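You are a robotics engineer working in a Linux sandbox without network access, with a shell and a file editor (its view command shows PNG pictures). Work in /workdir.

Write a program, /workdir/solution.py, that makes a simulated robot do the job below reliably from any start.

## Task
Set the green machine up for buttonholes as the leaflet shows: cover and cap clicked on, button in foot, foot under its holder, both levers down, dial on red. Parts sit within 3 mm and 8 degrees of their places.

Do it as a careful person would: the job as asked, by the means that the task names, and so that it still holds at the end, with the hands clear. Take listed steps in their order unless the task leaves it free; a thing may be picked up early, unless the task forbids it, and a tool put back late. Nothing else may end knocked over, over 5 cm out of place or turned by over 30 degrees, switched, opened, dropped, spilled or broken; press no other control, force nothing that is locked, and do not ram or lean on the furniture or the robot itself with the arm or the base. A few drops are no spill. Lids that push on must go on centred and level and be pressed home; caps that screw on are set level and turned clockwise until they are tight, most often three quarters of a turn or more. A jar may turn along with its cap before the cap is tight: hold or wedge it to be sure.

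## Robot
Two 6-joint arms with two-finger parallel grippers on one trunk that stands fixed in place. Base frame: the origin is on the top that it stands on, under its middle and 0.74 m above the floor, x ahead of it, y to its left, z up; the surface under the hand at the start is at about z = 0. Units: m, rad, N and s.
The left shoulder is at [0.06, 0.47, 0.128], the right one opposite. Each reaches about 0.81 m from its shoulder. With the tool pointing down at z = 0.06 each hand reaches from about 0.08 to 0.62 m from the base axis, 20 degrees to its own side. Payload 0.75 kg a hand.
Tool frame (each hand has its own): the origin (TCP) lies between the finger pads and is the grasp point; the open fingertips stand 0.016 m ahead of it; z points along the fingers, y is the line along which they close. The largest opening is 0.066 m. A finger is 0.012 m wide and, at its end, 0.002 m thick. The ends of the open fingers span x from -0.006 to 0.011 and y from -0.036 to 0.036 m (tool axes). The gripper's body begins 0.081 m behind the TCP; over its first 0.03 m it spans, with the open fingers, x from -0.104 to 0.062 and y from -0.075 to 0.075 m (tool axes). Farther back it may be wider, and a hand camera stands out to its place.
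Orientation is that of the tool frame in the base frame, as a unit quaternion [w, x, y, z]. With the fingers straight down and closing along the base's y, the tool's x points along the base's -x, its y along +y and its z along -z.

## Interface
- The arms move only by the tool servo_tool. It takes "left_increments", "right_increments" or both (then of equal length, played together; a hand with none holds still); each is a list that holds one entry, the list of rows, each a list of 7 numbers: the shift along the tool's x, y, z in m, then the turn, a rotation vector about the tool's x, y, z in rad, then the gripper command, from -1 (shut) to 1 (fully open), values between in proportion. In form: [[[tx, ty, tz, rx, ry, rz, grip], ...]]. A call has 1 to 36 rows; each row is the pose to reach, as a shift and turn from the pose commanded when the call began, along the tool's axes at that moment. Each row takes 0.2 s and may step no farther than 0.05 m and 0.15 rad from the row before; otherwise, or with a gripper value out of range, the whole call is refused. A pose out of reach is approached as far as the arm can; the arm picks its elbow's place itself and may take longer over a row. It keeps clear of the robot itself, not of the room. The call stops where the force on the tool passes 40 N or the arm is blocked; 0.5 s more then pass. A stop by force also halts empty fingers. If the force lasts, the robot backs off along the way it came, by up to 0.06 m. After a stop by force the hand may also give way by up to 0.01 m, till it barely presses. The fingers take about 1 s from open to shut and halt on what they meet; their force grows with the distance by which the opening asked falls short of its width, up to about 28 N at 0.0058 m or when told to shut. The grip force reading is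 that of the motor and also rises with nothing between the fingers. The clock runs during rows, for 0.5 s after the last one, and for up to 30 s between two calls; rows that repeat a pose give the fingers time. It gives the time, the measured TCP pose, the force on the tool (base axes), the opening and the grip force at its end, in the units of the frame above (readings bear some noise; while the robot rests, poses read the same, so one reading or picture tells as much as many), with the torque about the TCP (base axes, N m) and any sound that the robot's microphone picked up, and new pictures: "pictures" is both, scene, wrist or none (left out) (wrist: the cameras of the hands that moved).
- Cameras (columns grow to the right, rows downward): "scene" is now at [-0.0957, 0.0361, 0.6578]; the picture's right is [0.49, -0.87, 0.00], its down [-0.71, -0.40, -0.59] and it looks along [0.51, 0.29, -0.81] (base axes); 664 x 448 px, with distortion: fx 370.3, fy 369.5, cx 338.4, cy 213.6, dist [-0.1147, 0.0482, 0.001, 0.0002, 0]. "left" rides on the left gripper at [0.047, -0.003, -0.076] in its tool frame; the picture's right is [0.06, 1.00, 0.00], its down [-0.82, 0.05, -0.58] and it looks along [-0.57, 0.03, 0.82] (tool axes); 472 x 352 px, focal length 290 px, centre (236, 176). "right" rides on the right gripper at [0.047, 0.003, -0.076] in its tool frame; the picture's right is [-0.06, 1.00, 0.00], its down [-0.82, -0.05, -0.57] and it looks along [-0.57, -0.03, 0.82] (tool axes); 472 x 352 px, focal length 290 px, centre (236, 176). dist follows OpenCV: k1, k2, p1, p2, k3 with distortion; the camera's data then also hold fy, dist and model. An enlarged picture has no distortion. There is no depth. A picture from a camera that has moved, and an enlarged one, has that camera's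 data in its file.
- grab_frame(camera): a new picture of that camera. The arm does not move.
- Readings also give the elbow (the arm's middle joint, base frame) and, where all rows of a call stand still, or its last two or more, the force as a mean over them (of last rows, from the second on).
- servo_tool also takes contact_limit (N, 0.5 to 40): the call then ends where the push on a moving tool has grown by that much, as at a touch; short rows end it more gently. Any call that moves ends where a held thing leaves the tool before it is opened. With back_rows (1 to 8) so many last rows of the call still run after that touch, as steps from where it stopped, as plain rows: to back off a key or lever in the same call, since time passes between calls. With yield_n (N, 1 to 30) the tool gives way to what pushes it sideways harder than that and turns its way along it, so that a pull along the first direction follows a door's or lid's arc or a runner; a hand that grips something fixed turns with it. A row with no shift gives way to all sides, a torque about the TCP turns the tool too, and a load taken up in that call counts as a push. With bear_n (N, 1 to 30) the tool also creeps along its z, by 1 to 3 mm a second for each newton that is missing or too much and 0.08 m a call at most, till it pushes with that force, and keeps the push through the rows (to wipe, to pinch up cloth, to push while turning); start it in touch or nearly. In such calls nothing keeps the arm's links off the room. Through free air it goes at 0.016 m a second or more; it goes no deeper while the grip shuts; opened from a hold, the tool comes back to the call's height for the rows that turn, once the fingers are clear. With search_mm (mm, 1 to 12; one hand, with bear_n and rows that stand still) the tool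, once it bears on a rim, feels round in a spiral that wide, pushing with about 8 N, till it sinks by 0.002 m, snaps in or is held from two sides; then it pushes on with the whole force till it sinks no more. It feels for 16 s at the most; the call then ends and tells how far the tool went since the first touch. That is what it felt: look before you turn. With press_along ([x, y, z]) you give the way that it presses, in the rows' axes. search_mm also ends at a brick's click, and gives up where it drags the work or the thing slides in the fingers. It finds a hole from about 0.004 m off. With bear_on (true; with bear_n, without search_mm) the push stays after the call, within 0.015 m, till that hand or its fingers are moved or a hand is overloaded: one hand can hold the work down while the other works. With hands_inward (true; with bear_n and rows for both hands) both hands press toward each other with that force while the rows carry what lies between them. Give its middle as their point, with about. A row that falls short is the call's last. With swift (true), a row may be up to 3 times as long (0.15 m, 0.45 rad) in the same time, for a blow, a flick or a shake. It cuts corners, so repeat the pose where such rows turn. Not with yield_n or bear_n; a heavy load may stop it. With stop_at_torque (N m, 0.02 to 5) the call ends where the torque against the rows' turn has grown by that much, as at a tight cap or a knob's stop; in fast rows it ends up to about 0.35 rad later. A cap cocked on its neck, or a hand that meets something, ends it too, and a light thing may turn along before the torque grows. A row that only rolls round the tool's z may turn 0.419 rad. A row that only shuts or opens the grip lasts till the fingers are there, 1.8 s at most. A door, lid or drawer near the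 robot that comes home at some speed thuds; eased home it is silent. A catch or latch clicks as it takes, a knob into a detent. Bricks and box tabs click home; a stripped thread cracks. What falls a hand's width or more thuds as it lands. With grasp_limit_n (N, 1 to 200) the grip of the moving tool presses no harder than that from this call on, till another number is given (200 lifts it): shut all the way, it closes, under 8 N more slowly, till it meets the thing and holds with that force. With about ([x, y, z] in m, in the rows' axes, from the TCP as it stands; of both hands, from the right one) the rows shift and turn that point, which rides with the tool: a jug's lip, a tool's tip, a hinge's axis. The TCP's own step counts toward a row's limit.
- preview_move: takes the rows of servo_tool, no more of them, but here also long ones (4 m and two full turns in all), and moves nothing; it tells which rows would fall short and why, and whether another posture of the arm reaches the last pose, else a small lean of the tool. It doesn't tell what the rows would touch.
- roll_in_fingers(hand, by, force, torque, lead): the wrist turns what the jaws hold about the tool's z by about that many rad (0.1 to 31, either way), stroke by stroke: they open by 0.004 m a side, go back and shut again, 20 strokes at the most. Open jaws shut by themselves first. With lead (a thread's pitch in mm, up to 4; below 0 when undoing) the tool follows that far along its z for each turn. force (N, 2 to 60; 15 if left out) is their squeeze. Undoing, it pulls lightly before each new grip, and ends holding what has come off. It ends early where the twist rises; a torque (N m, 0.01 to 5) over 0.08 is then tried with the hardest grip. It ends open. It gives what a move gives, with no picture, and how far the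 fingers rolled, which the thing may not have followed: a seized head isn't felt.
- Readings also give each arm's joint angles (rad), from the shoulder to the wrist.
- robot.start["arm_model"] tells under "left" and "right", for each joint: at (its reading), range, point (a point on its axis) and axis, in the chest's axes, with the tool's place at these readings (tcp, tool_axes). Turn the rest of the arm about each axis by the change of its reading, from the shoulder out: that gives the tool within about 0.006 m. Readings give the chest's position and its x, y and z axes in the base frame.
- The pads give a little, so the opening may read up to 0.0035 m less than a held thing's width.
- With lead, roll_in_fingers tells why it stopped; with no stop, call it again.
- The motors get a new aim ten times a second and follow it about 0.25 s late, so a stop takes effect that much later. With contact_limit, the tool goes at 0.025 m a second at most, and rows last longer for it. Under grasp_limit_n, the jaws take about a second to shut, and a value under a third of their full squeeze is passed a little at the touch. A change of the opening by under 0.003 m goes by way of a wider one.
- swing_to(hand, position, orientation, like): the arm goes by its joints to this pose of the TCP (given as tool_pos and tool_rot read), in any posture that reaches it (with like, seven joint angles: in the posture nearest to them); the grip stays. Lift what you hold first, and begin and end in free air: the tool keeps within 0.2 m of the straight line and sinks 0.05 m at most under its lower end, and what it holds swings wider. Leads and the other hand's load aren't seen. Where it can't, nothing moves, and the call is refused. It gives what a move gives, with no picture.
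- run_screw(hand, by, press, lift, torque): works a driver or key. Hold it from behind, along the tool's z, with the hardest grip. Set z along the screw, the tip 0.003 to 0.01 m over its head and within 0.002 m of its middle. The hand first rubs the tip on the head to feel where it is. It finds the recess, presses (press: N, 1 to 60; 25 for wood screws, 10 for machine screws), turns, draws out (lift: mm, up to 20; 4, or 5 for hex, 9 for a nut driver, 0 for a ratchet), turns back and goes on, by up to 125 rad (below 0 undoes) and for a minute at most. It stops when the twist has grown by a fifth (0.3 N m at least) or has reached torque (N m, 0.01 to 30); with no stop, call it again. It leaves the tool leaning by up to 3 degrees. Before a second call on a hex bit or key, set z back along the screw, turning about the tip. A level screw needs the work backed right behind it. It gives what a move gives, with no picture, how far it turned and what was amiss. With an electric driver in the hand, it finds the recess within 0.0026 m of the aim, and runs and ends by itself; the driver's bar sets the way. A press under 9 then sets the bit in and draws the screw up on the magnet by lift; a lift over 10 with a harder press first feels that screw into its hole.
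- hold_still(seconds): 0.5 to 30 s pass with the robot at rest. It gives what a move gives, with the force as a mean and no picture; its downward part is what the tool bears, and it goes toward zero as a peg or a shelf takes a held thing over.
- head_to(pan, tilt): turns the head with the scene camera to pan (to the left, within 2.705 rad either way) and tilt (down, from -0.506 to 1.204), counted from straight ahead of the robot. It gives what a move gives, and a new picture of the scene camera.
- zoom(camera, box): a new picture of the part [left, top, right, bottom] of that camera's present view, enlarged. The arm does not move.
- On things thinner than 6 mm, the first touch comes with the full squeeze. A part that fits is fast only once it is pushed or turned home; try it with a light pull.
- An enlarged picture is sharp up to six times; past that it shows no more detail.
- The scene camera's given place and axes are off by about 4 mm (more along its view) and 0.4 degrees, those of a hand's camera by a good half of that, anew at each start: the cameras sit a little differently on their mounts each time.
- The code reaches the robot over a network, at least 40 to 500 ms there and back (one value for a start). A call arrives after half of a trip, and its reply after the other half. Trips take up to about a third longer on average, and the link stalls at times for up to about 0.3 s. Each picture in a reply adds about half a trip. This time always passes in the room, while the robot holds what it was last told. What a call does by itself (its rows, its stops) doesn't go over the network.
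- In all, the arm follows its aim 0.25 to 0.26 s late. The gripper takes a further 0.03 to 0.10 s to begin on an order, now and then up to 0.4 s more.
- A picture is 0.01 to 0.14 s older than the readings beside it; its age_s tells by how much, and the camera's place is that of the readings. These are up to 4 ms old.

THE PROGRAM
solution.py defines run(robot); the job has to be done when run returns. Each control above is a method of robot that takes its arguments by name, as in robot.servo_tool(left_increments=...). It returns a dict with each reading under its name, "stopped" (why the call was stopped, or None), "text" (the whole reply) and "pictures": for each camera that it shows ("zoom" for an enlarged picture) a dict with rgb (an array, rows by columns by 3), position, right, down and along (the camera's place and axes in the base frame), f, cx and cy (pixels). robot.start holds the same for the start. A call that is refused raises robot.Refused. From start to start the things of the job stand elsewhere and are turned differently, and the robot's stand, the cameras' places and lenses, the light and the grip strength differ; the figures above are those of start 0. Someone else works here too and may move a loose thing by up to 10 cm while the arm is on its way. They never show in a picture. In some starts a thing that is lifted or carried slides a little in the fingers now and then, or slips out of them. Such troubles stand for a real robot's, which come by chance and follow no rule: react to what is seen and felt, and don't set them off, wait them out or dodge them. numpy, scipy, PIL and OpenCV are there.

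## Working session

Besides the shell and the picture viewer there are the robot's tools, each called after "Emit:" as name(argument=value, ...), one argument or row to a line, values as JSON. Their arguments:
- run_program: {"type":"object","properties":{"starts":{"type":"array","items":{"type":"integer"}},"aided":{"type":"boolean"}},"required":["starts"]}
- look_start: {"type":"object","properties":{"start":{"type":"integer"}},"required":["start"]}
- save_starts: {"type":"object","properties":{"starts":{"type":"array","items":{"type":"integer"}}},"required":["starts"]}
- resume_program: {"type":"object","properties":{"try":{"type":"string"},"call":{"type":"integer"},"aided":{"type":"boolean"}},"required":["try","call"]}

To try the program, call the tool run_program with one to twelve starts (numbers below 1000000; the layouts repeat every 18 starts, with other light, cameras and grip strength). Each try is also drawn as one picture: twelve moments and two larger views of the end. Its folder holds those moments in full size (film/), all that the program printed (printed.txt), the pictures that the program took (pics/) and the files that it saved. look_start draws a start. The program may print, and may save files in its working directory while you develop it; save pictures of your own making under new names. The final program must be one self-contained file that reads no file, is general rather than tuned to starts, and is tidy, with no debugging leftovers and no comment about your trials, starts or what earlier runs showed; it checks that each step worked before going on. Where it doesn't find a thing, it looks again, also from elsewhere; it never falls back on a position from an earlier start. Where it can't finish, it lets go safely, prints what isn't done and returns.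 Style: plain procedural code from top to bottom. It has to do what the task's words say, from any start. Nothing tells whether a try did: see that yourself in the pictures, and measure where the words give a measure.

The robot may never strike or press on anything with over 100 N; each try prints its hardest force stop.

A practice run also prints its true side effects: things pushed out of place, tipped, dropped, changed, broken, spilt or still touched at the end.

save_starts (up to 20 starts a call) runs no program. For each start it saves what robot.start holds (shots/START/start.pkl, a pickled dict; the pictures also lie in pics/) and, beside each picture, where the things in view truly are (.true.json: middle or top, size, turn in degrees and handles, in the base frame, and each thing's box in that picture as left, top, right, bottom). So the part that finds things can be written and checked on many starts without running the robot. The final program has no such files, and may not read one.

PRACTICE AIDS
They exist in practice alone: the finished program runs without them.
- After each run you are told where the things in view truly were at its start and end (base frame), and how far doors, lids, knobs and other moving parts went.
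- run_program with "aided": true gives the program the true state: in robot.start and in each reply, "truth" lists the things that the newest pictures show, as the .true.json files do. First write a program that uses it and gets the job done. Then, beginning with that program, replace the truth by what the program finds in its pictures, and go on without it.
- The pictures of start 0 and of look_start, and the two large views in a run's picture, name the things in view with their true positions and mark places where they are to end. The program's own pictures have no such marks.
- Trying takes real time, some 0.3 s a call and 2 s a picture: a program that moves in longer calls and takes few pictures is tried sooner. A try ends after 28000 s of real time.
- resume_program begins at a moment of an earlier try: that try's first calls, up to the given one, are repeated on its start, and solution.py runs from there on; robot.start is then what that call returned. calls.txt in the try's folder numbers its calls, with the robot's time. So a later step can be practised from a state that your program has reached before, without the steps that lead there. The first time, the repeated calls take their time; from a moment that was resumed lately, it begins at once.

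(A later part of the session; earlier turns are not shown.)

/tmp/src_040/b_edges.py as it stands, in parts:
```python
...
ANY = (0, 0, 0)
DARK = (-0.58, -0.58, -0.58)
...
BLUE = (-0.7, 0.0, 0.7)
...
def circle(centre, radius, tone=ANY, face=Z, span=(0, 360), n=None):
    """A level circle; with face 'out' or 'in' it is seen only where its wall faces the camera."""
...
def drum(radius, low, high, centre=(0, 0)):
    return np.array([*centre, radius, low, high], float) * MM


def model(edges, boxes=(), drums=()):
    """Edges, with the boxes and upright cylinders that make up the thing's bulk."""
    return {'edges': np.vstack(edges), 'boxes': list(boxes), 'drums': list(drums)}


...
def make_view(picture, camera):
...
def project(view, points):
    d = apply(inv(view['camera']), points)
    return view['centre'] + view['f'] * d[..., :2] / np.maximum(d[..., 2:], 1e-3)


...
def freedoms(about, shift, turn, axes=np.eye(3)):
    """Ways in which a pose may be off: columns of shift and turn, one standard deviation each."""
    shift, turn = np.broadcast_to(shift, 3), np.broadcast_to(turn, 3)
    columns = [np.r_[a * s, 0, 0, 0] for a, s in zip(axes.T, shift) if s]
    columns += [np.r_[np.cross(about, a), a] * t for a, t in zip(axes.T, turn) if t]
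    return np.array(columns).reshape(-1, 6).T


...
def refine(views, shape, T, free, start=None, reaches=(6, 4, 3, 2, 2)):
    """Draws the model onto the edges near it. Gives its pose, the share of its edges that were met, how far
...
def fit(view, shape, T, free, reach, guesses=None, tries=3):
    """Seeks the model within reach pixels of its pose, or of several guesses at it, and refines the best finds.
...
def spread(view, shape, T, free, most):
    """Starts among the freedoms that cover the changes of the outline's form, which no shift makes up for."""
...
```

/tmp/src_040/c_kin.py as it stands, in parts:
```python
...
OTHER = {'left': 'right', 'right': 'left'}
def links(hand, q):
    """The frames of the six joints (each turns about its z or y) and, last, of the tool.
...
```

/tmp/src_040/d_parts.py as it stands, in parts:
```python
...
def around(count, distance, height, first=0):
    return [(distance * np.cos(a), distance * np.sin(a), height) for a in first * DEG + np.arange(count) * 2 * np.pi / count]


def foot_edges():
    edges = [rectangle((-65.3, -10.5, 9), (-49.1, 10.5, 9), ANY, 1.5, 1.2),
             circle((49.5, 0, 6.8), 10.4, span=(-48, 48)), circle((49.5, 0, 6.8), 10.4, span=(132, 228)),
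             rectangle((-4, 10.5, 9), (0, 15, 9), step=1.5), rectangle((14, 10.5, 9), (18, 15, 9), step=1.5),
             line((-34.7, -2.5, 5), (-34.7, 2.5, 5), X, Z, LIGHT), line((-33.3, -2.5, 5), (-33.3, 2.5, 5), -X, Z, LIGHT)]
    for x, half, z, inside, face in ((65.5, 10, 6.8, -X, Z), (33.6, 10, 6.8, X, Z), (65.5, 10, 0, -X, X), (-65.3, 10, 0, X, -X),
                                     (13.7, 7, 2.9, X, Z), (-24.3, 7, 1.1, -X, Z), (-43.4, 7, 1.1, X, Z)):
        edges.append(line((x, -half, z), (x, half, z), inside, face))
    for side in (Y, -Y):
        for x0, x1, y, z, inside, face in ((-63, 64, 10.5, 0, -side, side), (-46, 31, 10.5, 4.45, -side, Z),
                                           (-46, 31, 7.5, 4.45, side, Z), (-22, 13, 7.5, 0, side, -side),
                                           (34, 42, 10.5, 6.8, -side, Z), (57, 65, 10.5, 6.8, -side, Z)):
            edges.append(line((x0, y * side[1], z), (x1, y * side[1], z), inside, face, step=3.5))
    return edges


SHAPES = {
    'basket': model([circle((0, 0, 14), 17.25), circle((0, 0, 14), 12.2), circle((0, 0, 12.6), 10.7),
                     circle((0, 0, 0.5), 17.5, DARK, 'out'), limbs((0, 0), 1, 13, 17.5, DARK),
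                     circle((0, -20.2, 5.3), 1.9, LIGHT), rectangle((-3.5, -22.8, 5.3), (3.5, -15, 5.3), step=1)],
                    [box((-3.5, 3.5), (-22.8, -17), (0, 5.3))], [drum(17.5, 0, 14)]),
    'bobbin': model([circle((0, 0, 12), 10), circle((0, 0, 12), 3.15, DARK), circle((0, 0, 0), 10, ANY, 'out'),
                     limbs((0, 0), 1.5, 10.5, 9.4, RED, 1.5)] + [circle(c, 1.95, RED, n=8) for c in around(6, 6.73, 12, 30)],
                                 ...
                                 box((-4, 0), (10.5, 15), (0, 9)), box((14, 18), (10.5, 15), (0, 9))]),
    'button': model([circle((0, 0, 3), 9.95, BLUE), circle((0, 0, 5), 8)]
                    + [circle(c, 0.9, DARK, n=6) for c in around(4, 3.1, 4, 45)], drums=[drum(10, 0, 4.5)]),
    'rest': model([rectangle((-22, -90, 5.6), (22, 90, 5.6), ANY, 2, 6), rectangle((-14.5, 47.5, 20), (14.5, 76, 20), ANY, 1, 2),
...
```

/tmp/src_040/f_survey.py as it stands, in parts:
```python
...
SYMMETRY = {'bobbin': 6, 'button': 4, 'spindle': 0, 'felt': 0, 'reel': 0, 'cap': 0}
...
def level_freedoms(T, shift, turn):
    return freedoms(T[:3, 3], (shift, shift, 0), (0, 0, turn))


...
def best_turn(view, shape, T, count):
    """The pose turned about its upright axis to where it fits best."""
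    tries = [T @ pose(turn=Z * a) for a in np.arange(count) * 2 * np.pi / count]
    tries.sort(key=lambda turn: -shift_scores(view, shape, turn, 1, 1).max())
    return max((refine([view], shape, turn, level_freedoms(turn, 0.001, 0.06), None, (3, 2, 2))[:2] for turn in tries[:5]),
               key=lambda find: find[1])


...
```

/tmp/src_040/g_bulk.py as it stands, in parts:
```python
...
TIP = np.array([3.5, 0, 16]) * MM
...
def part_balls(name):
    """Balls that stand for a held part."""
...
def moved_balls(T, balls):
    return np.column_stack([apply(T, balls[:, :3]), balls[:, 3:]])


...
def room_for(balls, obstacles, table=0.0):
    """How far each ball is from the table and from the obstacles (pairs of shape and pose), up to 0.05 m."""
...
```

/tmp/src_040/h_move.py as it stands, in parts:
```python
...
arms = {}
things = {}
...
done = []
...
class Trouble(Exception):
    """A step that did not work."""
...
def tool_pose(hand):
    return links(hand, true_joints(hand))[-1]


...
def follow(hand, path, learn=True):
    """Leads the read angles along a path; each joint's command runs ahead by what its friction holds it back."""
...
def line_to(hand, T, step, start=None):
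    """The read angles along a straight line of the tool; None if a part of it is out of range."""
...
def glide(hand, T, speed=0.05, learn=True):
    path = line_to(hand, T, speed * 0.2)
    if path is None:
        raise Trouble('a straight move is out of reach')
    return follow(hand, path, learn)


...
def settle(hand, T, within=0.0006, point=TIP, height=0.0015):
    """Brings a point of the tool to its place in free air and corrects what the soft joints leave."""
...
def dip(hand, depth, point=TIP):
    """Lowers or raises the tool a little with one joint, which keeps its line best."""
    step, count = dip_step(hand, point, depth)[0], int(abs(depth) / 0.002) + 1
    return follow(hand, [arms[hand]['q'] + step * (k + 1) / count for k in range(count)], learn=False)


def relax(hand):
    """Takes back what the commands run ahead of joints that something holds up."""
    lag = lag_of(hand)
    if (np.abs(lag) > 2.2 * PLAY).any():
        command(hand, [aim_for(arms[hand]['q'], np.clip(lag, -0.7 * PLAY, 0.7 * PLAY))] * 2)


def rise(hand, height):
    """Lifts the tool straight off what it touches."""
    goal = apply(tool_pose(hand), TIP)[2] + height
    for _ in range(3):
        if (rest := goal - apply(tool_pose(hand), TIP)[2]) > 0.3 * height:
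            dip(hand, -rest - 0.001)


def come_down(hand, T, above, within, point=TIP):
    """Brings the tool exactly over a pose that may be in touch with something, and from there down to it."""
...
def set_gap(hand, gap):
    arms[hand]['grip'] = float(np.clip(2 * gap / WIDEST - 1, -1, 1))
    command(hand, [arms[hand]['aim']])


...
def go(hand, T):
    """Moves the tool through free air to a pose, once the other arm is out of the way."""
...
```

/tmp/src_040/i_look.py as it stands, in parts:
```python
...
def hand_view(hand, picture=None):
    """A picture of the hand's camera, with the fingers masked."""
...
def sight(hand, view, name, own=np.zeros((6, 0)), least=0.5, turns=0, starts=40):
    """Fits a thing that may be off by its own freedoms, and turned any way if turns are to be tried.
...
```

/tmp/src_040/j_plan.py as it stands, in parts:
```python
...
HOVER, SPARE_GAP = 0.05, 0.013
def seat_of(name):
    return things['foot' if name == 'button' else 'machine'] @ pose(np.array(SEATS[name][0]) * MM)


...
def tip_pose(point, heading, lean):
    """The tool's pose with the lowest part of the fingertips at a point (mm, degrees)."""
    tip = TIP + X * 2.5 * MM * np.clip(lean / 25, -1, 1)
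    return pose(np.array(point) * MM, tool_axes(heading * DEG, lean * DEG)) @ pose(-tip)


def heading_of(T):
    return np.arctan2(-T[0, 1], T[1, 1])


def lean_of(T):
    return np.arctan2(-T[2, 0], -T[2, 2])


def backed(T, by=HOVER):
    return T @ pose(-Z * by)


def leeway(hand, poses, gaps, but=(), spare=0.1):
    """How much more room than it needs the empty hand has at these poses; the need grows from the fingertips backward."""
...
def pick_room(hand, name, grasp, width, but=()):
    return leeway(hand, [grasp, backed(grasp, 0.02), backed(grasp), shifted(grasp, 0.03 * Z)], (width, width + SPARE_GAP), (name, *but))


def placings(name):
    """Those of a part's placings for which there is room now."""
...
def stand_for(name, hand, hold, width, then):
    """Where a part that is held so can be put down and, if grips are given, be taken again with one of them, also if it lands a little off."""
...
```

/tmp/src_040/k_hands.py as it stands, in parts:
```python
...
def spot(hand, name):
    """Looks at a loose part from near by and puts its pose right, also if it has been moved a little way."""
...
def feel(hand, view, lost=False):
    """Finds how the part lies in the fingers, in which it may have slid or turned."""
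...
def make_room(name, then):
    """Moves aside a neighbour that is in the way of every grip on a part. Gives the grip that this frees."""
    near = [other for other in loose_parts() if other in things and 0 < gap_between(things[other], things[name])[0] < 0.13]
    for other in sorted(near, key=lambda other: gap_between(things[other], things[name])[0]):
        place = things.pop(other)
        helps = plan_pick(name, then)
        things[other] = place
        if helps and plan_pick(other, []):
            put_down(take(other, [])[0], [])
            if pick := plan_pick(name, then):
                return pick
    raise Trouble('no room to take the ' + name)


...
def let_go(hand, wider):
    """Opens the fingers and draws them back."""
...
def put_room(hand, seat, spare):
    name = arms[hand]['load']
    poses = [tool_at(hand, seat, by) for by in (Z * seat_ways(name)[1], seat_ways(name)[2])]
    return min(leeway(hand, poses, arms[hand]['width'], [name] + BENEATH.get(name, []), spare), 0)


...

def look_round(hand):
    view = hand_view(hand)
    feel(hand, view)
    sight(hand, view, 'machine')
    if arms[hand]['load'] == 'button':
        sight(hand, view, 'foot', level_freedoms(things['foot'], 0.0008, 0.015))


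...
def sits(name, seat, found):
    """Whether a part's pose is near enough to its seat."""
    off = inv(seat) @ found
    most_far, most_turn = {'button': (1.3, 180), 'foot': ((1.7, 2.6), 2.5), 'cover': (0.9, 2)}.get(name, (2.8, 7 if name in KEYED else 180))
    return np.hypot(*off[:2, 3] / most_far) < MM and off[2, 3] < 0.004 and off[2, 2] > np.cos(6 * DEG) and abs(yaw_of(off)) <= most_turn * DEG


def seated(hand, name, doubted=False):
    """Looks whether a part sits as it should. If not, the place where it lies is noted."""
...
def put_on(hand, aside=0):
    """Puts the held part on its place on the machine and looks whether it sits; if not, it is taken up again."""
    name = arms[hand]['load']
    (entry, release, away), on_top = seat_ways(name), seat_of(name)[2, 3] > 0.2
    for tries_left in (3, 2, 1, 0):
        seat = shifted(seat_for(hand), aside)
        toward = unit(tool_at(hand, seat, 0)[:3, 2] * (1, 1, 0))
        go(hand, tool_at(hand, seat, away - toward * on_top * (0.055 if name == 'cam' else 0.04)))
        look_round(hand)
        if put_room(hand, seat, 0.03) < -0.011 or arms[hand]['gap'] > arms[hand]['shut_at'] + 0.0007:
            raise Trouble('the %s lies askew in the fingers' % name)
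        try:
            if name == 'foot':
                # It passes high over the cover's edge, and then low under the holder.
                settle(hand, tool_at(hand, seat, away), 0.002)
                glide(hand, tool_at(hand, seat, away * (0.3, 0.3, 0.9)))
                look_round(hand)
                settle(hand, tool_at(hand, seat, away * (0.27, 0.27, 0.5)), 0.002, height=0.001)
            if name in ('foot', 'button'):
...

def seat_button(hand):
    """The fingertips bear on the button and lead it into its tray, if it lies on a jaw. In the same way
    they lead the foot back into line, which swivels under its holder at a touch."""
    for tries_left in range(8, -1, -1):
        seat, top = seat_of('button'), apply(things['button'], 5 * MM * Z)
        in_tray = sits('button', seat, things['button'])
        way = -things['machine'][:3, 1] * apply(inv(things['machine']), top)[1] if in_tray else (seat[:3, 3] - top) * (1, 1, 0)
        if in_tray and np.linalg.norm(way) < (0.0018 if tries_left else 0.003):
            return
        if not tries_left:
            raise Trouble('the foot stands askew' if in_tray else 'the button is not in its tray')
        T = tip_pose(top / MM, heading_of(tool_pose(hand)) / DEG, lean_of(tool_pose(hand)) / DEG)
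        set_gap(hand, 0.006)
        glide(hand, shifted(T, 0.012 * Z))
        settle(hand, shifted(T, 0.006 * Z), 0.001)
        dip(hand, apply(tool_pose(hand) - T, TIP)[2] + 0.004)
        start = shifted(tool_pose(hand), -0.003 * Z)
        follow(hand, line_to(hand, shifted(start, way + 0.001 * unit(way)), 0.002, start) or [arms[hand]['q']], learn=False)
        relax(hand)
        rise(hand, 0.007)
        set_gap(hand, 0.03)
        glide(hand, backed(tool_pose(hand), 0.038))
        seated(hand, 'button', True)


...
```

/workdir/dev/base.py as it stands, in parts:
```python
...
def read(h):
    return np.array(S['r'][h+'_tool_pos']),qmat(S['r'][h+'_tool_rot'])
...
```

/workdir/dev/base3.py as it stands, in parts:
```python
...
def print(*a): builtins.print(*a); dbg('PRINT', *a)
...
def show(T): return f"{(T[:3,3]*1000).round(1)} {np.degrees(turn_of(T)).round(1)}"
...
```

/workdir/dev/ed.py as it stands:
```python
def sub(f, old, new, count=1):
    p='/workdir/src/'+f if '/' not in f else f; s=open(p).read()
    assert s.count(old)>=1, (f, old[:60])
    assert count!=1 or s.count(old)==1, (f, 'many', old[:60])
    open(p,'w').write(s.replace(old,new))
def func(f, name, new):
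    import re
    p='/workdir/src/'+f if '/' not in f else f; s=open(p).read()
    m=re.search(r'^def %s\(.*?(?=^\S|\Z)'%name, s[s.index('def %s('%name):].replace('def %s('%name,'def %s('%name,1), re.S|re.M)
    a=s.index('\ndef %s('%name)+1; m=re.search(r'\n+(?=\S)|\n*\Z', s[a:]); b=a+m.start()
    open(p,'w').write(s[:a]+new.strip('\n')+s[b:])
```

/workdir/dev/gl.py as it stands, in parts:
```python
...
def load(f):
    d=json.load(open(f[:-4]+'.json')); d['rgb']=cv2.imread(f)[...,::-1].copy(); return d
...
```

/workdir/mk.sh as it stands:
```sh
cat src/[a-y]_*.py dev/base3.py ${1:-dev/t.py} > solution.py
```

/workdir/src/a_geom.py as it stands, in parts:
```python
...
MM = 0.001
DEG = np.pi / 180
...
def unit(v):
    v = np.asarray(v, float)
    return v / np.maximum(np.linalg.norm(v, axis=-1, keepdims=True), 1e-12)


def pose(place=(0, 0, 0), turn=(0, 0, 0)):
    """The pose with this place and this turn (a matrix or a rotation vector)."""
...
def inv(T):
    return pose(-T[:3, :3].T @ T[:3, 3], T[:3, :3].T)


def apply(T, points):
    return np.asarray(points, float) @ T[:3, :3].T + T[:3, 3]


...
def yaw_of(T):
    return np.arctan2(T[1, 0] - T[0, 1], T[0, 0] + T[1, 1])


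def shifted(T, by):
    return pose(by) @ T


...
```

```bash
cd /workdir/dev; cat > e41.py <<'E'
from ed import *
func('k_hands.py', 'put_down', '''
def plan_stand(hand, then):
    """Where the held part is to be put down, and how it counts as held for that.
    One that has turned too far in the fingers is brought as near to upright as the hand can lean."""
    arm = arms[hand]
    point, (heading, lean) = arm['pick']['point'] / MM, arm['pick']['grip'][1:3]
    leans = np.clip(lean_of(inv(arm['hold'])) / DEG, -44, 30), lean
    for hold, grips in [(arm['hold'], then)] + [(inv(tip_pose(point, heading, lean)), []) for lean in leans]:
        place = stand_for(arm['load'], hand, hold, arm['width'], grips)
        if place is not None:
            return place, hold
    raise Trouble('no room to put the %s down' % arm['load'])


def put_down(hand, then):
    """Stands the held part on the table, where it can be taken with one of those grips."""
    arm, name = arms[hand], arms[hand]['load']

    def over(height):
        T = place @ inv(hold)
        return shifted(T, Z * (height - room_for(moved_balls(T @ arm['hold'], part_balls(name)), []).min()))

    for _ in range(3):
        place, hold = plan_stand(hand, then)
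        go(hand, over(0.03))
        if hold is not arm['hold']:
            break
        feel(hand, hand_view(hand))
        if pick_room(hand, name, place @ inv(arm['hold']), arm['width']) > -0.005:
            hold = arm['hold']
            break
    settle(hand, over(0.005), 0.003)
    dip(hand, apply(tool_pose(hand) - over(-0.002), TIP)[2], arm['hold'][:3, 3])
    let_go(hand, SPARE_GAP)
    things[name] = pose(things[name][:3, 3] * (1, 1, 0), Z * yaw_of(things[name]))
    spot(hand, name)
''')
func('k_hands.py', 'look_round', '''
def look_round(hand, seat):
    """Looks how the part lies in the fingers and where the machine is, and whether that leaves the hand room at the seat."""
    name, view = arms[hand]['load'], hand_view(hand)
    feel(hand, view)
    sight(hand, view, 'machine')
    if name == 'button':
        sight(hand, view, 'foot', level_freedoms(things['foot'], 0.0008, 0.015))
    if put_room(hand, seat, 0.03) < -0.011:
        raise Trouble('the %s lies askew in the fingers' % name)
''')
sub('k_hands.py', 'look_round(hand)\n', 'look_round(hand, seat)\n', 0)
sub('k_hands.py', '''        if put_room(hand, seat, 0.03) < -0.011 or arms[hand]['gap'] > arms[hand]['shut_at'] + 0.0007:
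            raise Trouble('the %s lies askew in the fingers' % name)''', '''        if arms[hand]['gap'] > arms[hand]['shut_at'] + 0.0007:
            raise Trouble('the %s has wedged the fingers apart' % name)''')
func('k_hands.py', 'locate', '''
def near_seat(view, name, shape, seat, doubted):
    """Fits a part at its seat and, in case of doubt, also askew beside it; None if it does not show."""
    found, met = fit(view, shape, seat, freedoms(seat[:3, 3], (0.0015, 0.0015, 0.001), (0.02, 0.02, 0.04)), 16)[:2]
    if met < 0.62 or doubted:
        free = freedoms(seat[:3, 3], (0.005, 0.005, 0.003), (0.03, 0.03, 0.1) if name == 'cover' else (0.15, 0.15, 0.1))
        askew, better = fit(view, shape, seat, free, 55, spread(view, shape, seat, free, 120), 8)[:2]
        if better > met + (0.05 if name == 'cover' else 0.13):
            found = askew
        met = max(met, better)
    if met < 0.7 and SYMMETRY.get(name):
        found, met = max((found, met), best_turn(view, shape, found, 72), key=lambda find: find[1])
    return found if met > 0.57 else None


def locate(hand, name, doubted=False):
    """Looks where a part that was let go on the machine truly lies, and where it should; None if it does not show.
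    The cover's outline is much like that of its well, so its rib counts most. Glare may take the button's colour away."""
    view, shape, seat = hand_view(hand), SHAPES[name], things[name]
    sight(hand, view, 'machine')
    if name == 'button':
        swivel = freedoms(apply(things['foot'], -34 * MM * X), (0.001, 0.001, 0), (0, 0, 0.07))
        sight(hand, view, 'foot', swivel, starts=80)
        seat[:] = pose(seat_of(name)[:3, 3], Z * yaw_of(seat))
    view['screens'] = [screen for screen in view['screens'] if screen[0] is not shape]
    if name == 'cover':
        rib = shape['edges'][shape['edges'][:, 2] > 0.01]
        shape = {**shape, 'edges': np.vstack([shape['edges'], rib, rib])}
    found = near_seat(view, name, shape, seat, doubted)
    if found is None and name == 'button':
        found = near_seat(view, name, button_model(ANY), seat, doubted)
    return found
''')
sub('d_parts.py', '''    'button': model([circle((0, 0, 3), 9.95, BLUE), circle((0, 0, 5), 8)]
                    + [circle(c, 0.9, DARK, n=6) for c in around(4, 3.1, 4, 45)], drums=[drum(10, 0, 4.5)]),''', '''    'button': button_model(BLUE),''')
sub('d_parts.py', '''    return edges


SHAPES = {''', '''    return edges


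def button_model(tone):
    holes = [circle(c, 0.9, DARK, n=6) for c in around(4, 3.1, 4, 45)]
    return model([circle((0, 0, 3), 9.95, tone), circle((0, 0, 5), 8)] + holes, drums=[drum(10, 0, 4.5)])


SHAPES = {''')
func('k_hands.py', 'seat_button', '''
def bear_on(hand, T):
    """Brings the fingertips down to a pose and on, till they bear on what is there."""
    glide(hand, shifted(T, 0.012 * Z))
    settle(hand, shifted(T, 0.006 * Z), 0.001)
    dip(hand, apply(tool_pose(hand) - T, TIP)[2] + 0.004)


def drag_button(hand, T, way):
    """The fingertips bear on the button's top and lead it a little way."""
    set_gap(hand, 0.006)
    bear_on(hand, T)
    start = shifted(tool_pose(hand), -0.003 * Z)
    follow(hand, line_to(hand, shifted(start, way + 0.001 * unit(way)), 0.002, start) or [arms[hand]['q']], learn=False)


def sweep_button(hand, T, way):
    """The fingertips feel how high the button lies over its tray, and at that height push its raised rim toward the tray."""
    set_gap(hand, 0)
    bear_on(hand, shifted(T, way))
    relax(hand)
    T = shifted(T, Z * apply(tool_pose(hand) - T, TIP)[2])
    rise(hand, 0.006)
    come_down(hand, shifted(T, -0.016 * unit(way)), 0.006, 0.001)
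    glide(hand, shifted(T, way - 0.01 * unit(way)), 0.01)


def seat_button(hand):
    """Brings the button into its tray, if it lies on a jaw, and the foot back into line, which swivels under its holder at a touch."""
    for tries_left in range(8, -1, -1):
        seat, top = seat_of('button'), apply(things['button'], 5 * MM * Z)
        in_tray = sits('button', seat, things['button'])
        way = -things['machine'][:3, 1] * apply(inv(things['machine']), top)[1] if in_tray else (seat[:3, 3] - top) * (1, 1, 0)
        if in_tray and np.linalg.norm(way) < (0.0018 if tries_left else 0.003):
            return
        if not tries_left:
            raise Trouble('the foot stands askew' if in_tray else 'the button is not in its tray')
        T = tip_pose(top / MM, heading_of(tool_pose(hand)) / DEG, lean_of(tool_pose(hand)) / DEG)
        if in_tray or tries_left % 3 == 0 or leeway(hand, [shifted(T, -0.016 * unit(way))], 0, ['button', 'foot'], 0.03) < -0.006:
            drag_button(hand, T, way)
        else:
            sweep_button(hand, T, way)
        relax(hand)
        rise(hand, 0.007)
        glide(hand, backed(tool_pose(hand), 0.02))
        arms[hand]['grip'] = -0.1
        glide(hand, backed(T, 0.042))
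        seated(hand, 'button', True)
''')
E
python e41.py; cd ..; cat dev/tb.py; cat > /tmp/lw.py <<'E'
import glob,pickle,numpy as np
exec(''.join(open(f).read() for f in sorted(glob.glob('/workdir/src/[a-y]_*.py'))))
e=next(e for e in pickle.load(open('/workdir/runs/035_start48/log.pkl','rb')) if e['kind']=='step' and e['name']=='button')
arms.update(e['arms']); things.update(e['things']); done[:]=e['done']
print(placings('button'))
for hand,heading,lean in placings('button')[:2]:
  for a in range(0,360,30):
    out=np.array([np.cos(a*DEG),np.sin(a*DEG),0])
    top=apply(seat_of('button'),6.5*MM*Z)+0.004*out
    T=tip_pose(top/MM,heading,lean)
    print(a, round(1000*leeway(hand,[T],0,['button','foot'],0.03),1), round(1000*leeway(hand,[shifted(T,0.016*out)],0,['button','foot'],0.03),1),end=' | ')
  print()
E
python /tmp/lw.py
```

```text
_lay = lay
def lay(hand, seat, release, within):
    _lay(hand, seat, release, within)
    settle(hand, shifted(tool_at(hand, seat, Z * (release - 0.001)), np.array(OFFSET) * MM), 0.0004, arms[hand]['hold'][:3, 3], 0.002)
def run(given): rest_of(given, '035_start48', 'button', 'button')
[('left', 60, -35), ('left', 65, -35), ('left', 70, -35), ('left', 75, -35), ('left', 60, -32), ('left', 65, -32), ('left', 70, -32), ('left', 75, -32), ('left', 60, -29), ('left', 65, -29), ('left', 60, -26)]
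0 2.5 -11.3 | 30 3.0 -9.1 | 60 4.2 -2.8 | 90 6.0 5.9 | 120 7.7 6.3 | 150 9.0 -1.1 | 180 9.4 -3.8 | 210 9.0 -3.6 | 240 7.7 -4.1 | 270 6.0 -3.4 | 300 4.3 -2.6 | 330 3.0 -9.0 | 
0 11.3 -1.8 | 30 12.3 0.4 | 60 12.7 6.7 | 90 12.5 14.7 | 120 11.7 4.7 | 150 10.5 -2.7 | 180 8.9 -5.4 | 210 7.7 -6.5 | 240 7.1 -6.9 | 270 6.9 -8.3 | 300 7.9 0.4 | 330 9.7 0.5 | 
```

```bash
cd /workdir; cp dev/t_offset.py dev/t.py; sh mk.sh
```

```text
(no output)
```

Emit:
resume_program(
  try="035_start48",
  call=599,
  aided=true,
)

```text
start 48: the program ran to its end; ended at 1692 s after 137 calls; force stops 0; side effects: none; picture: runs/041_start48/film.png
truly, at the start (base frame, m): black bobbin basket middle [0.41, 0.481, 0.007], turned 64.0 degrees; plastic bobbin middle [0.224, 0.252, 0.006], turned -32.0 degrees; yellow buttonhole cam middle [0.214, 0.422, 0.008], turned -78.0 degrees; long spool spindle middle [0.139, 0.201, 0.047], turned -45.0 degrees; red felt washer middle [0.382, 0.296, 0.016], turned -86.0 degrees; silk reel middle [0.442, 0.288, 0.027], turned 84.0 degrees; grey sliding foot middle [0.196, 0.314, 0.005], turned 83.0 degrees; coat button middle [0.386, 0.234, 0.017], turned -86.0 degrees; smoked well cover middle [0.133, 0.195, 0.006], turned -54.0 degrees; reel cap middle [0.216, 0.126, 0.008], turned 101.0 degrees; green pattern dial middle [0.285, -0.162, 0.156], turned to -60.0 degrees (shut -60.0, open 60.0); small parts rest middle [0.382, 0.296, 0.01], turned -86.0 degrees; buttonhole leaflet middle [0.571, 0.312, 0.133], turned -90.0 degrees; red trip lever middle [0.383, 0.057, 0.132], slid to 0.0 (shut 0.0, open 0.036)
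truly, at the end (base frame, m): yellow buttonhole cam middle [0.349, -0.064, 0.245], turned -90.0 degrees; long spool spindle middle [0.351, -0.159, 0.269], turned 176.0 degrees; silk reel middle [0.352, -0.159, 0.277], turned -65.0 degrees; grey sliding foot middle [0.377, 0.034, 0.077], turned -90.0 degrees; coat button middle [0.426, 0.031, 0.078], turned 160.0 degrees; smoked well cover middle [0.304, 0.032, 0.075], turned -90.0 degrees; reel cap middle [0.351, -0.159, 0.312], turned 121.0 degrees; green pattern dial middle [0.285, -0.162, 0.156], turned to -60.0 degrees (shut -60.0, open 60.0); small parts rest middle [0.382, 0.296, 0.01], turned -86.0 degrees; buttonhole leaflet middle [0.571, 0.312, 0.133], turned -90.0 degrees
truly, parts that move: green pattern dial turns from -60 (shut) to 60 (open) degrees: -60 at the start, -60 to -60 on the way, -60 at the end; red trip lever slides from 0 (shut) to 36 (open) mm: 0 at the start, 0 to 0 on the way, 0 at the end; cream lifter lever turns from 0 (shut) to 55 (open) degrees: 55 at the start, 54.6 to 55 on the way, 54.7 at the end; spare machine foot holder slides from 0 (shut) to 9 (open) mm: 9 at the start, 8.9 to 9 on the way, 8.9 at the end
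the button does not seem to sit right
```

```bash
cd /workdir; cut -c1-220 runs/041_start48/detail.txt | tail -40
```

```text
  #3 feel 0.67 gap 18.6 d [-0.3  0.   0.4] [ 0.2 -0.1 -0.3] at [428.5  44.  105.6] yaw-20 tilt0.6 truth [428.8  40.5] z111 yaw-109 tilt1
  #3 sight machine 0.57 tool [ 0.5 -1.7  3.4] 0.7 
  #3 sight foot 0.78 tool [-0.2 -0.3 -0.1] 0.1 at [377.6  29.3  72.4] 2 truth [377.8  30.5] z72 yaw1 tilt0
  #4 feel 0.80 gap 18.6 d [0.  0.  0.1] [ 0.3  0.1 -0.5] at [428.1  27.2  92.4] yaw-19 tilt1.0 truth [428.8  26.5] z95 yaw-109 tilt1
  #4 sight machine 0.64 tool [0.3 0.1 0.3] 0.1 
  #4 sight foot 0.77 tool [-0.1 -0.1 -0.1] 0.0 at [377.7  29.4  72.4] 2 truth [377.8  30.5] z72 yaw1 tilt0
  over [ 0.3  0.1 10.4] tilt 0.5
  down [ 1.1  0.9 10. ] tilt 0.5
  #5 feel 0.77 gap 18.6 d [-0. -0. -0.] [ 0.  -0.1 -0. ] at [428.2  31.6  81.8] yaw-20 tilt1.1 truth [428.8  30.5] z84 yaw-110 tilt1
  #5 sight machine 0.73 tool [-0.   0.5 -0.1] 0.1 
  #5 sight foot 0.82 tool [-0.  -0.1  0.1] 0.0 at [377.8  29.4  72.4] 2 truth [377.8  30.5] z72 yaw1 tilt0
  #6 feel 0.75 gap 18.6 d [ 0. -0.  0.] [ 0.  0. -0.] at [427.1  31.2  84.4] yaw-20 tilt0.1 truth [426.8  29.5] z87 yaw-110 tilt0
  #6 sight machine 0.74 tool [-0.3 -0.2  0.2] 0.1 
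  #6 sight foot 0.82 tool [-0.  -0.1 -0.1] 0.0 at [377.8  29.6  72.4] 2 truth [377.8  30.5] z72 yaw1 tilt0
  release [4.7 2.6 7.4] tilt 0.5
  #7 sight machine 0.66 tool [ 0.5  0.1 -0. ] 0.1 
  #7 sight foot 0.80 tool [-0.  0. -0.] 0.0 at [377.8  29.6  72.4] 2 truth [377.8  30.5] z72 yaw1 tilt0
  #7 seat button mets [0.66, 0.8, 0.65] [-0.6  1.5 -0.2] [-0. -0. 90.] seat [427.3  31.2  75.3] truth [428.8  31.5] z74 yaw-109 tilt12
PRINT the button does not seem to sit right
  #8 sight machine 0.74 tool [-0.1 -0.3  0.1] 0.0 
  #8 sight foot 0.77 tool [0.  0.  0.1] 0.0 at [377.8  29.5  72.4] 2 truth [377.8  30.5] z72 yaw1 tilt0
  #8 seat button mets [0.74, 0.77, 0.64, 0.76] [ 1.4  0.5 -0.3] [-0.   0.  -0.1] seat [427.3  31.   75.3] truth [428.8  31.5] z74 yaw-109 tilt12
  #9 sight machine 0.73 tool [-0.1  0.2 -0. ] 0.0 
  #9 sight foot 0.78 tool [ 0.  -0.   0.1] 0.0 at [377.9  29.5  72.4] 2 truth [377.8  30.5] z72 yaw1 tilt0
  #9 seat button mets [0.73, 0.78, 0.69, 0.82] [ 1.5  0.5 -0.3] [ 0.  -0.   0.1] seat [427.3  31.   75.3] truth [428.8  31.5] z74 yaw-109 tilt12
  #10 sight machine 0.72 tool [ 0.2  0.1 -0.1] 0.0 
  #10 sight foot 0.78 tool [-0.1 -0.  -0.1] 0.0 at [377.9  29.6  72.4] 2 truth [377.8  30.5] z72 yaw1 tilt0
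  #10 seat button mets [0.72, 0.78, 0.75, 0.79] [ 0.3 -0.1 -0.2] [-0.  -0.1 -0. ] seat [427.4  31.2  75.3] truth [428.8  30.5] z74 yaw-109 tilt12
  #11 sight machine 0.76 tool [-0. -0. -0.] 0.0 
  #11 sight foot 0.80 tool [-0.  -0.  -0.1] 0.0 at [377.9  29.6  72.4] 2 truth [377.8  30.5] z72 yaw1 tilt0
  #11 seat button mets [0.76, 0.8, 0.75, 0.76] [ 0.3 -0.  -0.2] [-0.  -0.   0.3] seat [427.4  31.3  75.3] truth [428.8  30.5] z74 yaw-109 tilt12
  #12 sight machine 0.72 tool [-0.2 -0.2  0.1] 0.0 
  #12 sight foot 0.79 tool [-0.1 -0.1  0.1] 0.0 at [378.1  29.6  72.4] 2 truth [378.8  30.5] z72 yaw1 tilt0
  #12 seat button mets [0.72, 0.79, 0.68, 0.65] [-0.4  0.4  0.2] [ 0.1  0.1 94.4] seat [427.6  31.3  75.3] truth [427.8  29.5] z75 yaw-109 tilt0
  #13 sight machine 0.73 tool [ 0.2  0.2 -0.1] 0.0 
  #13 sight foot 0.78 tool [-0.1 -0.1  0. ] 0.0 at [378.3  29.2  72.4] 1 truth [378.8  30.5] z72 yaw0 tilt0
  #13 seat button mets [0.73, 0.78, 0.63, 0.61] [-1.3 -0.6  0.2] [ -0.1   0.1 -89.8] seat [427.8  30.1  75.3] truth [427.8  27.5] z75 yaw-110 tilt0
  #14 sight machine 0.76 tool [ 0.1  0.  -0. ] 0.0 
  #14 sight foot 0.76 tool [-0. -0.  0.] 0.0 at [378.4  29.2  72.4] 1 truth [378.8  30.5] z72 yaw0 tilt0
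  #14 seat button mets [0.76, 0.76, 0.58, 0.63] [ 0.5 -1.  -0.1] [  0.1   0.  -90. ] seat [427.9  30.1  75.3] truth [427.8  27.5] z75 yaw-110 tilt0
```

```bash
cd /workdir; cat > /tmp/lw.py <<'E'
import glob,pickle,numpy as np
exec(''.join(open(f).read() for f in sorted(glob.glob('/workdir/src/[a-y]_*.py'))))
for d in sorted(glob.glob('/workdir/runs/03[45]_start*')):
    es=[e for e in pickle.load(open(d+'/log.pkl','rb')) if e['kind']=='step' and e['name']=='button']
    if not es: continue
    e=es[0]; things.clear(); arms.update(e['arms']); things.update(e['things']); done[:]=e['done']
    for a in arms.values(): a.setdefault('nearer',0)
    top=apply(seat_of('button'),5*MM*Z)
    print(d[-11:], [[round(1000*leeway('left',[backed(tip_pose(top/MM,h,l),0.025)],0.03,['button'])) for h in (80,95,110,125)] for l in (-55,-62,-70)])
E
python /tmp/lw.py
```

```text
034_start25 [[5, -9, -17, -1000], [9, -5, -16, -1000], [5, 1, -9, -1000]]
034_start30 [[4, -9, -17, -1000], [9, -6, -16, -1000], [2, 1, -9, -1000]]
034_start31 [[4, -9, -17, -1000], [-4, -5, -16, -1000], [-15, 1, -9, -1000]]
034_start32 [[5, -8, -16, -1000], [1, -5, -15, -9], [-10, 2, -9, -1000]]
034_start33 [[5, -9, -17, -1000], [9, -5, -16, -9], [10, 2, -9, -1000]]
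034_start36 [[5, -9, -16, -1000], [9, -5, -16, -1000], [11, 2, -9, -1000]]
034_start37 [[4, -9, -17, -1000], [-2, -5, -16, -1000], [-12, 1, -9, -1000]]
034_start40 [[5, -9, -17, -1000], [9, -5, -16, -9], [2, 1, -9, -5]]
034_start47 [[5, -9, -16, -1000], [-6, -5, -16, -9], [-17, 2, -9, -1000]]
/034_start7 [[4, -9, -17, -1000], [6, -6, -17, -1000], [-4, 1, -10, -1000]]
035_start28 [[5, -9, -17, -1000], [9, -5, -16, -9], [9, 1, -9, -5]]
035_start38 [[5, -9, -16, -1000], [10, -5, -16, -9], [-1, 2, -9, -1000]]
035_start39 [[-8, -9, -17, -1000], [-18, -5, -16, -1000], [-25, 1, -9, -1000]]
035_start40 [[5, -9, -17, -1000], [9, -5, -16, -9], [1, 1, -9, -5]]
035_start41 [[5, -9, -16, -15], [1, -5, -16, -9], [-10, 2, -9, -5]]
035_start42 [[-4, -9, -17, -1000], [-14, -5, -16, -1000], [-26, 1, -9, -1000]]
035_start43 [[5, -9, -17, -1000], [9, -5, -16, -1000], [5, 1, -9, -1000]]
035_start44 [[5, -8, -16, -1000], [4, -5, -16, -9], [-8, 2, -9, -1000]]
035_start45 [[-11, -9, -17, -1000], [-17, -5, -16, -1000], [-25, 0, -9, -1000]]
035_start46 [[5, -9, -16, -1000], [9, -5, -16, -9], [11, 2, -9, -5]]
035_start48 [[5, -9, -16, -1000], [10, -5, -16, -9], [1, 2, -9, -1000]]
035_start49 [[4, -9, -17, -1000], [-2, -6, -16, -1000], [-12, 1, -9, -1000]]
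```

```bash
cd /workdir; cat > dev/tl.py <<'E'
import glob,pickle,sys,numpy as np
exec(''.join(open(f).read() for f in sorted(glob.glob('/workdir/src/[a-y]_*.py'))))
np.set_printoptions(suppress=True,precision=1,linewidth=200)
crops=[]
for d in sorted(glob.glob('/workdir/runs/03[345]_start*')):
    L=pickle.load(open(d+'/log.pkl','rb'))
    ks=[k for k,e in enumerate(L) if e['kind']=='step' and e['name']=='trip']
    if not ks: continue
    e=next(e for e in L[ks[0]:] if e['kind']=='pic')
    hand=e['hand']; things.clear(); things.update(e['things2']); arms[hand]=dict(e['arm2']); arms[OTHER[hand]]={'load':None}; done[:]=e['done']
    arms[hand].setdefault('mount_met',1)
    pic={**e['pic'],'rgb':cv2.imdecode(e['png'],1)}
    v=hand_view(hand,pic)
    mf=sight(hand,v,'foot',freedoms(apply(things['foot'],-34*MM*X),(0.001,0.001,0),(0,0,0.03)),starts=40)
    v['screens']=[s for s in v['screens'] if s[0] is not SHAPES['button']]
    B=things['button']; B=pose(B[:3,3],Z*yaw_of(B)); ray=unit(v['camera'][:3,3]-B[:3,3])
    sh=SHAPES['button']
    F,m=fit(v,sh,B,freedoms(B[:3,3],(0.0015,0.0015,0.001),(0,0,0.04)),10)[:2]
    F,m=max((F,m),best_turn(v,sh,F,72),key=lambda f:f[1])
    G,m2=refine([v],sh,F,freedoms(apply(F,0.004*Z),0.002,(0.2,0.2,0.05)),None,(3,3,2,2,2))[:2]
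    print(d[-11:],'obl',round(np.degrees(np.arccos(ray[2]))),'dist',round(1000*np.linalg.norm(v['camera'][:3,3]-B[:3,3])),f'foot {mf:.2f} met {m:.2f} {m2:.2f} tilt',np.degrees(G[:2,2]), 'shift',(F-B)[:3,3]*1000,'truth tilt',e['truth'].get('coat button',{}).get('tilt'))
    u,w=project(v,B[:3,3]).astype(int); crops.append(cv2.resize(np.pad(v['rgb'],((40,40),(40,40),(0,0)))[w:w+80,u:u+80],(160,160),interpolation=cv2.INTER_CUBIC))
crops+= [0*crops[0]]*(-len(crops)%8)
cv2.imwrite('/workdir/pics/m.png',np.vstack([np.hstack(crops[k:k+8]) for k in range(0,len(crops),8)])[...,::-1])
E
python dev/tl.py
```

```text
033_start19 obl 31 dist 216 foot 0.77 met 0.69 0.68 tilt [-0.4  0.6] shift [ 0.4 -0.3  0.1] truth tilt 1
033_start20 obl 31 dist 219 foot 0.74 met 0.71 0.73 tilt [-1.5  2.7] shift [ 0.2  0.6 -0.1] truth tilt 0
033_start21 obl 30 dist 216 foot 0.75 met 0.73 0.72 tilt [-0.8 -1.5] shift [ 0.5 -0.2 -0. ] truth tilt 0
033_start22 obl 30 dist 214 foot 0.75 met 0.71 0.73 tilt [-0.5  2.1] shift [ 0.3 -0.5  0.2] truth tilt 1
033_start23 obl 32 dist 212 foot 0.78 met 0.71 0.72 tilt [-4.1  0.5] shift [ 0.   0.  -0.1] truth tilt 0
033_start24 obl 30 dist 222 foot 0.74 met 0.71 0.69 tilt [-0.5 -1.2] shift [-0.1 -0.8  0.1] truth tilt 0
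033_start26 obl 30 dist 218 foot 0.74 met 0.74 0.75 tilt [-0.7  1.1] shift [ 0.4 -0.2  0.1] truth tilt 1
033_start27 obl 31 dist 220 foot 0.76 met 0.74 0.76 tilt [-1.6  2.2] shift [ 0.1  0.1 -0. ] truth tilt 0
034_start25 obl 30 dist 218 foot 0.75 met 0.74 0.74 tilt [-2.7 -0.8] shift [-0.1 -0.2 -0.1] truth tilt 1
034_start30 obl 31 dist 220 foot 0.73 met 0.69 0.66 tilt [ 0.6 -3.6] shift [ 0.1 -0.5  0.1] truth tilt 0
034_start31 obl 29 dist 221 foot 0.74 met 0.69 0.69 tilt [-1.3 -2.3] shift [-0.1  0.  -0.1] truth tilt 0
034_start32 obl 31 dist 218 foot 0.76 met 0.70 0.69 tilt [ 2.  -0.2] shift [-0.1 -1.   0.1] truth tilt 0
034_start33 obl 30 dist 218 foot 0.76 met 0.69 0.69 tilt [ 0.  -1.8] shift [ 0.   0.3 -0.1] truth tilt 1
034_start36 obl 30 dist 215 foot 0.76 met 0.74 0.73 tilt [-1.9  0.7] shift [0.5 0.1 0. ] truth tilt 0
034_start37 obl 29 dist 221 foot 0.75 met 0.65 0.65 tilt [ 0.5 -4.5] shift [ 0.6 -0.   0. ] truth tilt 0
034_start40 obl 31 dist 219 foot 0.75 met 0.76 0.75 tilt [1.8 1.5] shift [ 0.3 -0.8  0.1] truth tilt 0
034_start47 obl 29 dist 215 foot 0.71 met 0.67 0.67 tilt [-0.6 -5. ] shift [ 0.6 -0.6  0.2] truth tilt 0
/034_start7 obl 30 dist 218 foot 0.73 met 0.69 0.68 tilt [ 1.2 -2.3] shift [ 0.5  0.1 -0. ] truth tilt 0
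035_start28 obl 30 dist 221 foot 0.74 met 0.67 0.67 tilt [-3.4 -2.8] shift [ 0.9  0.4 -0. ] truth tilt 0
035_start38 obl 31 dist 215 foot 0.75 met 0.70 0.71 tilt [-0.4 -0.2] shift [ 0.3  1.1 -0.3] truth tilt 0
035_start39 obl 30 dist 216 foot 0.75 met 0.77 0.77 tilt [-0.3 -0.9] shift [ 0.2 -0.6  0.1] truth tilt 0
035_start40 obl 31 dist 218 foot 0.76 met 0.73 0.73 tilt [-0.1  1.2] shift [ 0.2 -1.3  0.3] truth tilt 0
035_start41 obl 31 dist 219 foot 0.79 met 0.72 0.73 tilt [-3.6 -0.7] shift [-0.1  0.1 -0.1] truth tilt 0
035_start42 obl 30 dist 220 foot 0.75 met 0.73 0.75 tilt [-3.3 -0.9] shift [0.5 0.  0. ] truth tilt 0
035_start43 obl 29 dist 220 foot 0.78 met 0.74 0.73 tilt [-2.7 -1.4] shift [ 0.   0.4 -0.2] truth tilt 0
035_start44 obl 29 dist 221 foot 0.78 met 0.72 0.72 tilt [ 0.5 -1.3] shift [-0.  -1.3  0.2] truth tilt 0
035_start45 obl 30 dist 218 foot 0.73 met 0.67 0.67 tilt [-4.2 -1.8] shift [ 0.4  0.7 -0.2] truth tilt 1
035_start46 obl 30 dist 216 foot 0.76 met 0.73 0.74 tilt [-0.4  0.7] shift [ 0.4 -0.6  0.1] truth tilt 1
035_start49 obl 30 dist 214 foot 0.79 met 0.70 0.70 tilt [0.5 0.8] shift [-0.1  0.7 -0.2] truth tilt 0
```

View /workdir/pics/m.png

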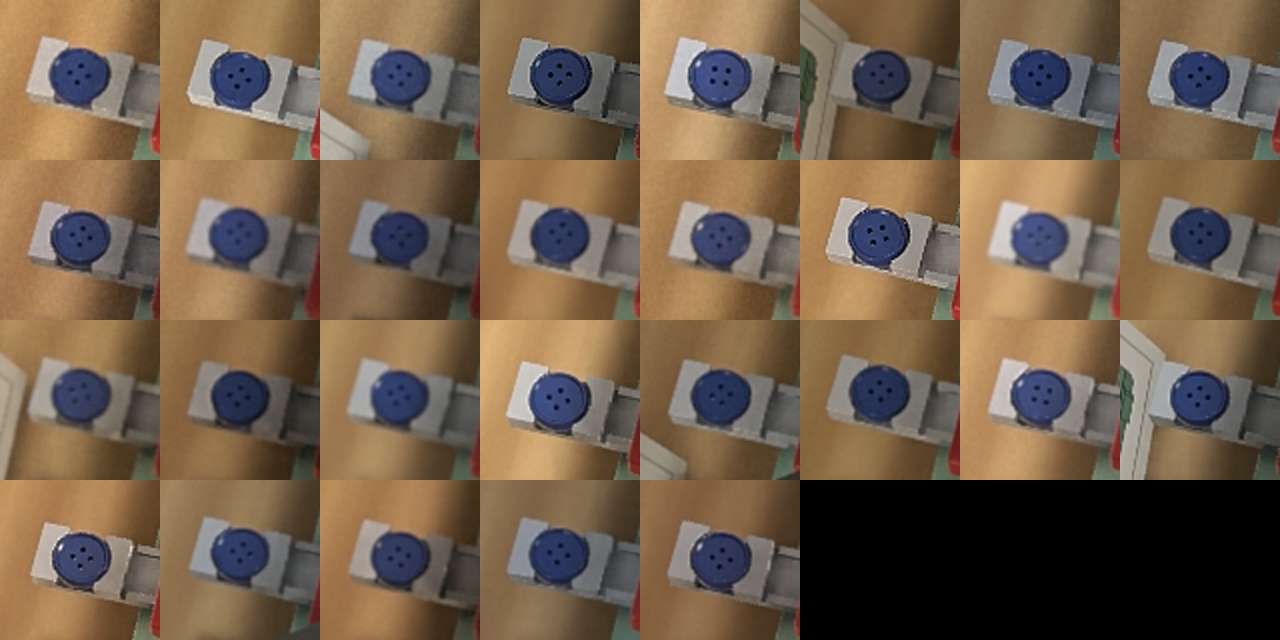

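```bash
cd /workdir; cat > dev/sw.py <<'E'
import glob,pickle,sys,numpy as np
exec(''.join(open(f).read() for f in sorted(glob.glob('/workdir/src/[a-y]_*.py'))))
np.set_printoptions(suppress=True,precision=1,linewidth=200)
L=pickle.load(open(f'/workdir/runs/{sys.argv[1]}/log.pkl','rb')); a,b=int(sys.argv[2]),int(sys.argv[3]); on=False; ims=[]
for e in L:
    if e['kind']=='pic':
        on=a<=e['n']<b
        if a<=e['n']<=b:
            off=e['arm2']['off']; things.update(e['things2']); S=seat_of('button'); print('pic',e['n'],e['truth']['coat button']['tilt'])
            v=make_view({**e['pic'],'rgb':cv2.imdecode(e['png'],1)},links('left',np.r_[e['arm2']['q'],0,0]+off)[-1]@e['arm2']['mount'])
            u,w=project(v,S[:3,3]).astype(int); ims.append(cv2.resize(np.pad(v['rgb'],((50,50),(50,50),(0,0)))[w:w+100,u:u+100],(300,300),interpolation=cv2.INTER_CUBIC))
    elif e['kind']=='cmd' and on:
        T=links('left',np.r_[e['q'],0,0]+off)[-1]
        print('   ',len(e['aims']),(apply(T,TIP-2.5*MM*X)-S[:3,3])*1000,'gap',round(e['gap']*1000,1))
ims+=[0*ims[0]]*(-len(ims)%4)
cv2.imwrite('/workdir/pics/m.png',np.vstack([np.hstack(ims[k:k+4]) for k in range(0,len(ims),4)])[...,::-1])
E
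python dev/sw.py 041_start48 8 12
```

```text
pic 8 12
    1 [11.7 20.7 35.7] gap 0.0
    6 [-1.8  0.6 16. ] gap 0.0
    3 [0.2 0.6 9.3] gap 0.0
    6 [ 0.7 -2.3  8.1] gap 0.0
    2 [ 1.4 -2.6  8.8] gap 0.0
    6 [ 2.4 -1.4  9.3] gap 0.0
    6 [ 3.2 -2.  11.4] gap 0.0
    5 [ 3.5 -1.7 12.4] gap 0.0
    4 [ 1.  16.5 11.8] gap 0.0
    3 [-0.  17.4 13.7] gap 0.0
    5 [ 0.3 17.5 15.3] gap 0.0
    2 [ 0.1 17.6 13. ] gap 0.0
    2 [ 0.4 17.5 12. ] gap 0.0
    7 [ 0.7  9.6 12.9] gap 0.0
    2 [ 0.8  9.6 12.8] gap 0.0
    7 [ 2.4  9.5 19.7] gap 0.0
    4 [ 6.2 20.6 33.3] gap 0.0
    3 [10.8 22.7 39. ] gap 30.1
pic 9 12
    1 [10.7 22.5 39.5] gap 0.0
    6 [ 1.2 -0.5 16.5] gap 0.0
    3 [ 0.3 -1.3 11.3] gap 0.0
    4 [-1.1  1.1  8.3] gap 0.0
    3 [ 0.2 -0.6 13.1] gap 0.0
    9 [-0.7 -3.2  7.8] gap 0.0
    6 [-0.5 -2.2 10.3] gap 0.0
    5 [-0.4 -2.3 11.8] gap 0.0
    4 [ 0.  -2.5 12.3] gap 0.0
    4 [-0.5 19.4 11.4] gap 0.0
    3 [ 3.  16.8 16.7] gap 0.0
    3 [ 2.4 16.7 16.2] gap 0.0
    4 [-0.1 18.5 14.2] gap 0.0
    4 [ 0.  17.9 15.1] gap 0.0
    4 [ 2.9 15.3 16.3] gap 0.0
    4 [-0.9 18.2 15.4] gap 0.0
    4 [ 1.  16.8 15.8] gap 0.0
    7 [ 1.5 16.4 10.5] gap 0.0
    2 [ 1.2 16.9  6.6] gap 0.0
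    6 [-0.1 11.   7.3] gap 0.0
    2 [ 0.  11.   7.3] gap 0.0
    7 [ 0.8 11.2 12.4] gap 0.0
    4 [ 6.8 20.8 27. ] gap 0.0
    4 [11.9 21.7 39.1] gap 30.1
pic 10 12
    1 [12.7 21.4 39.2] gap 6.1
    6 [ 0.1 -0.1 19.1] gap 6.1
    3 [ 0.3 -0.  10.8] gap 6.1
    6 [-1.  -2.3  7.8] gap 5.9
    4 [-2.3 -5.7  7.3] gap 6.1
    7 [-1.7 -5.6 17.3] gap 6.1
    4 [ 3.9  6.2 32.5] gap 6.1
    3 [12.9 20.1 41.6] gap 30.1
pic 11 12
    1 [13.2 20.  42.9] gap 6.1
    6 [-0.5 -0.2 17.5] gap 6.1
    3 [-1.6  0.2  8.3] gap 6.1
    3 [-0.3  0.7  9. ] gap 6.1
    2 [ 0.6 -0.5 14.7] gap 6.1
    9 [-0.9 -2.2  7.6] gap 6.1
    4 [-4.1 -6.8  6.7] gap 6.1
    7 [-3.1 -7.1 13.4] gap 6.1
    4 [ 2.   4.6 25.3] gap 6.1
    5 [11.2 20.2 39.6] gap 30.1
pic 12 0
```

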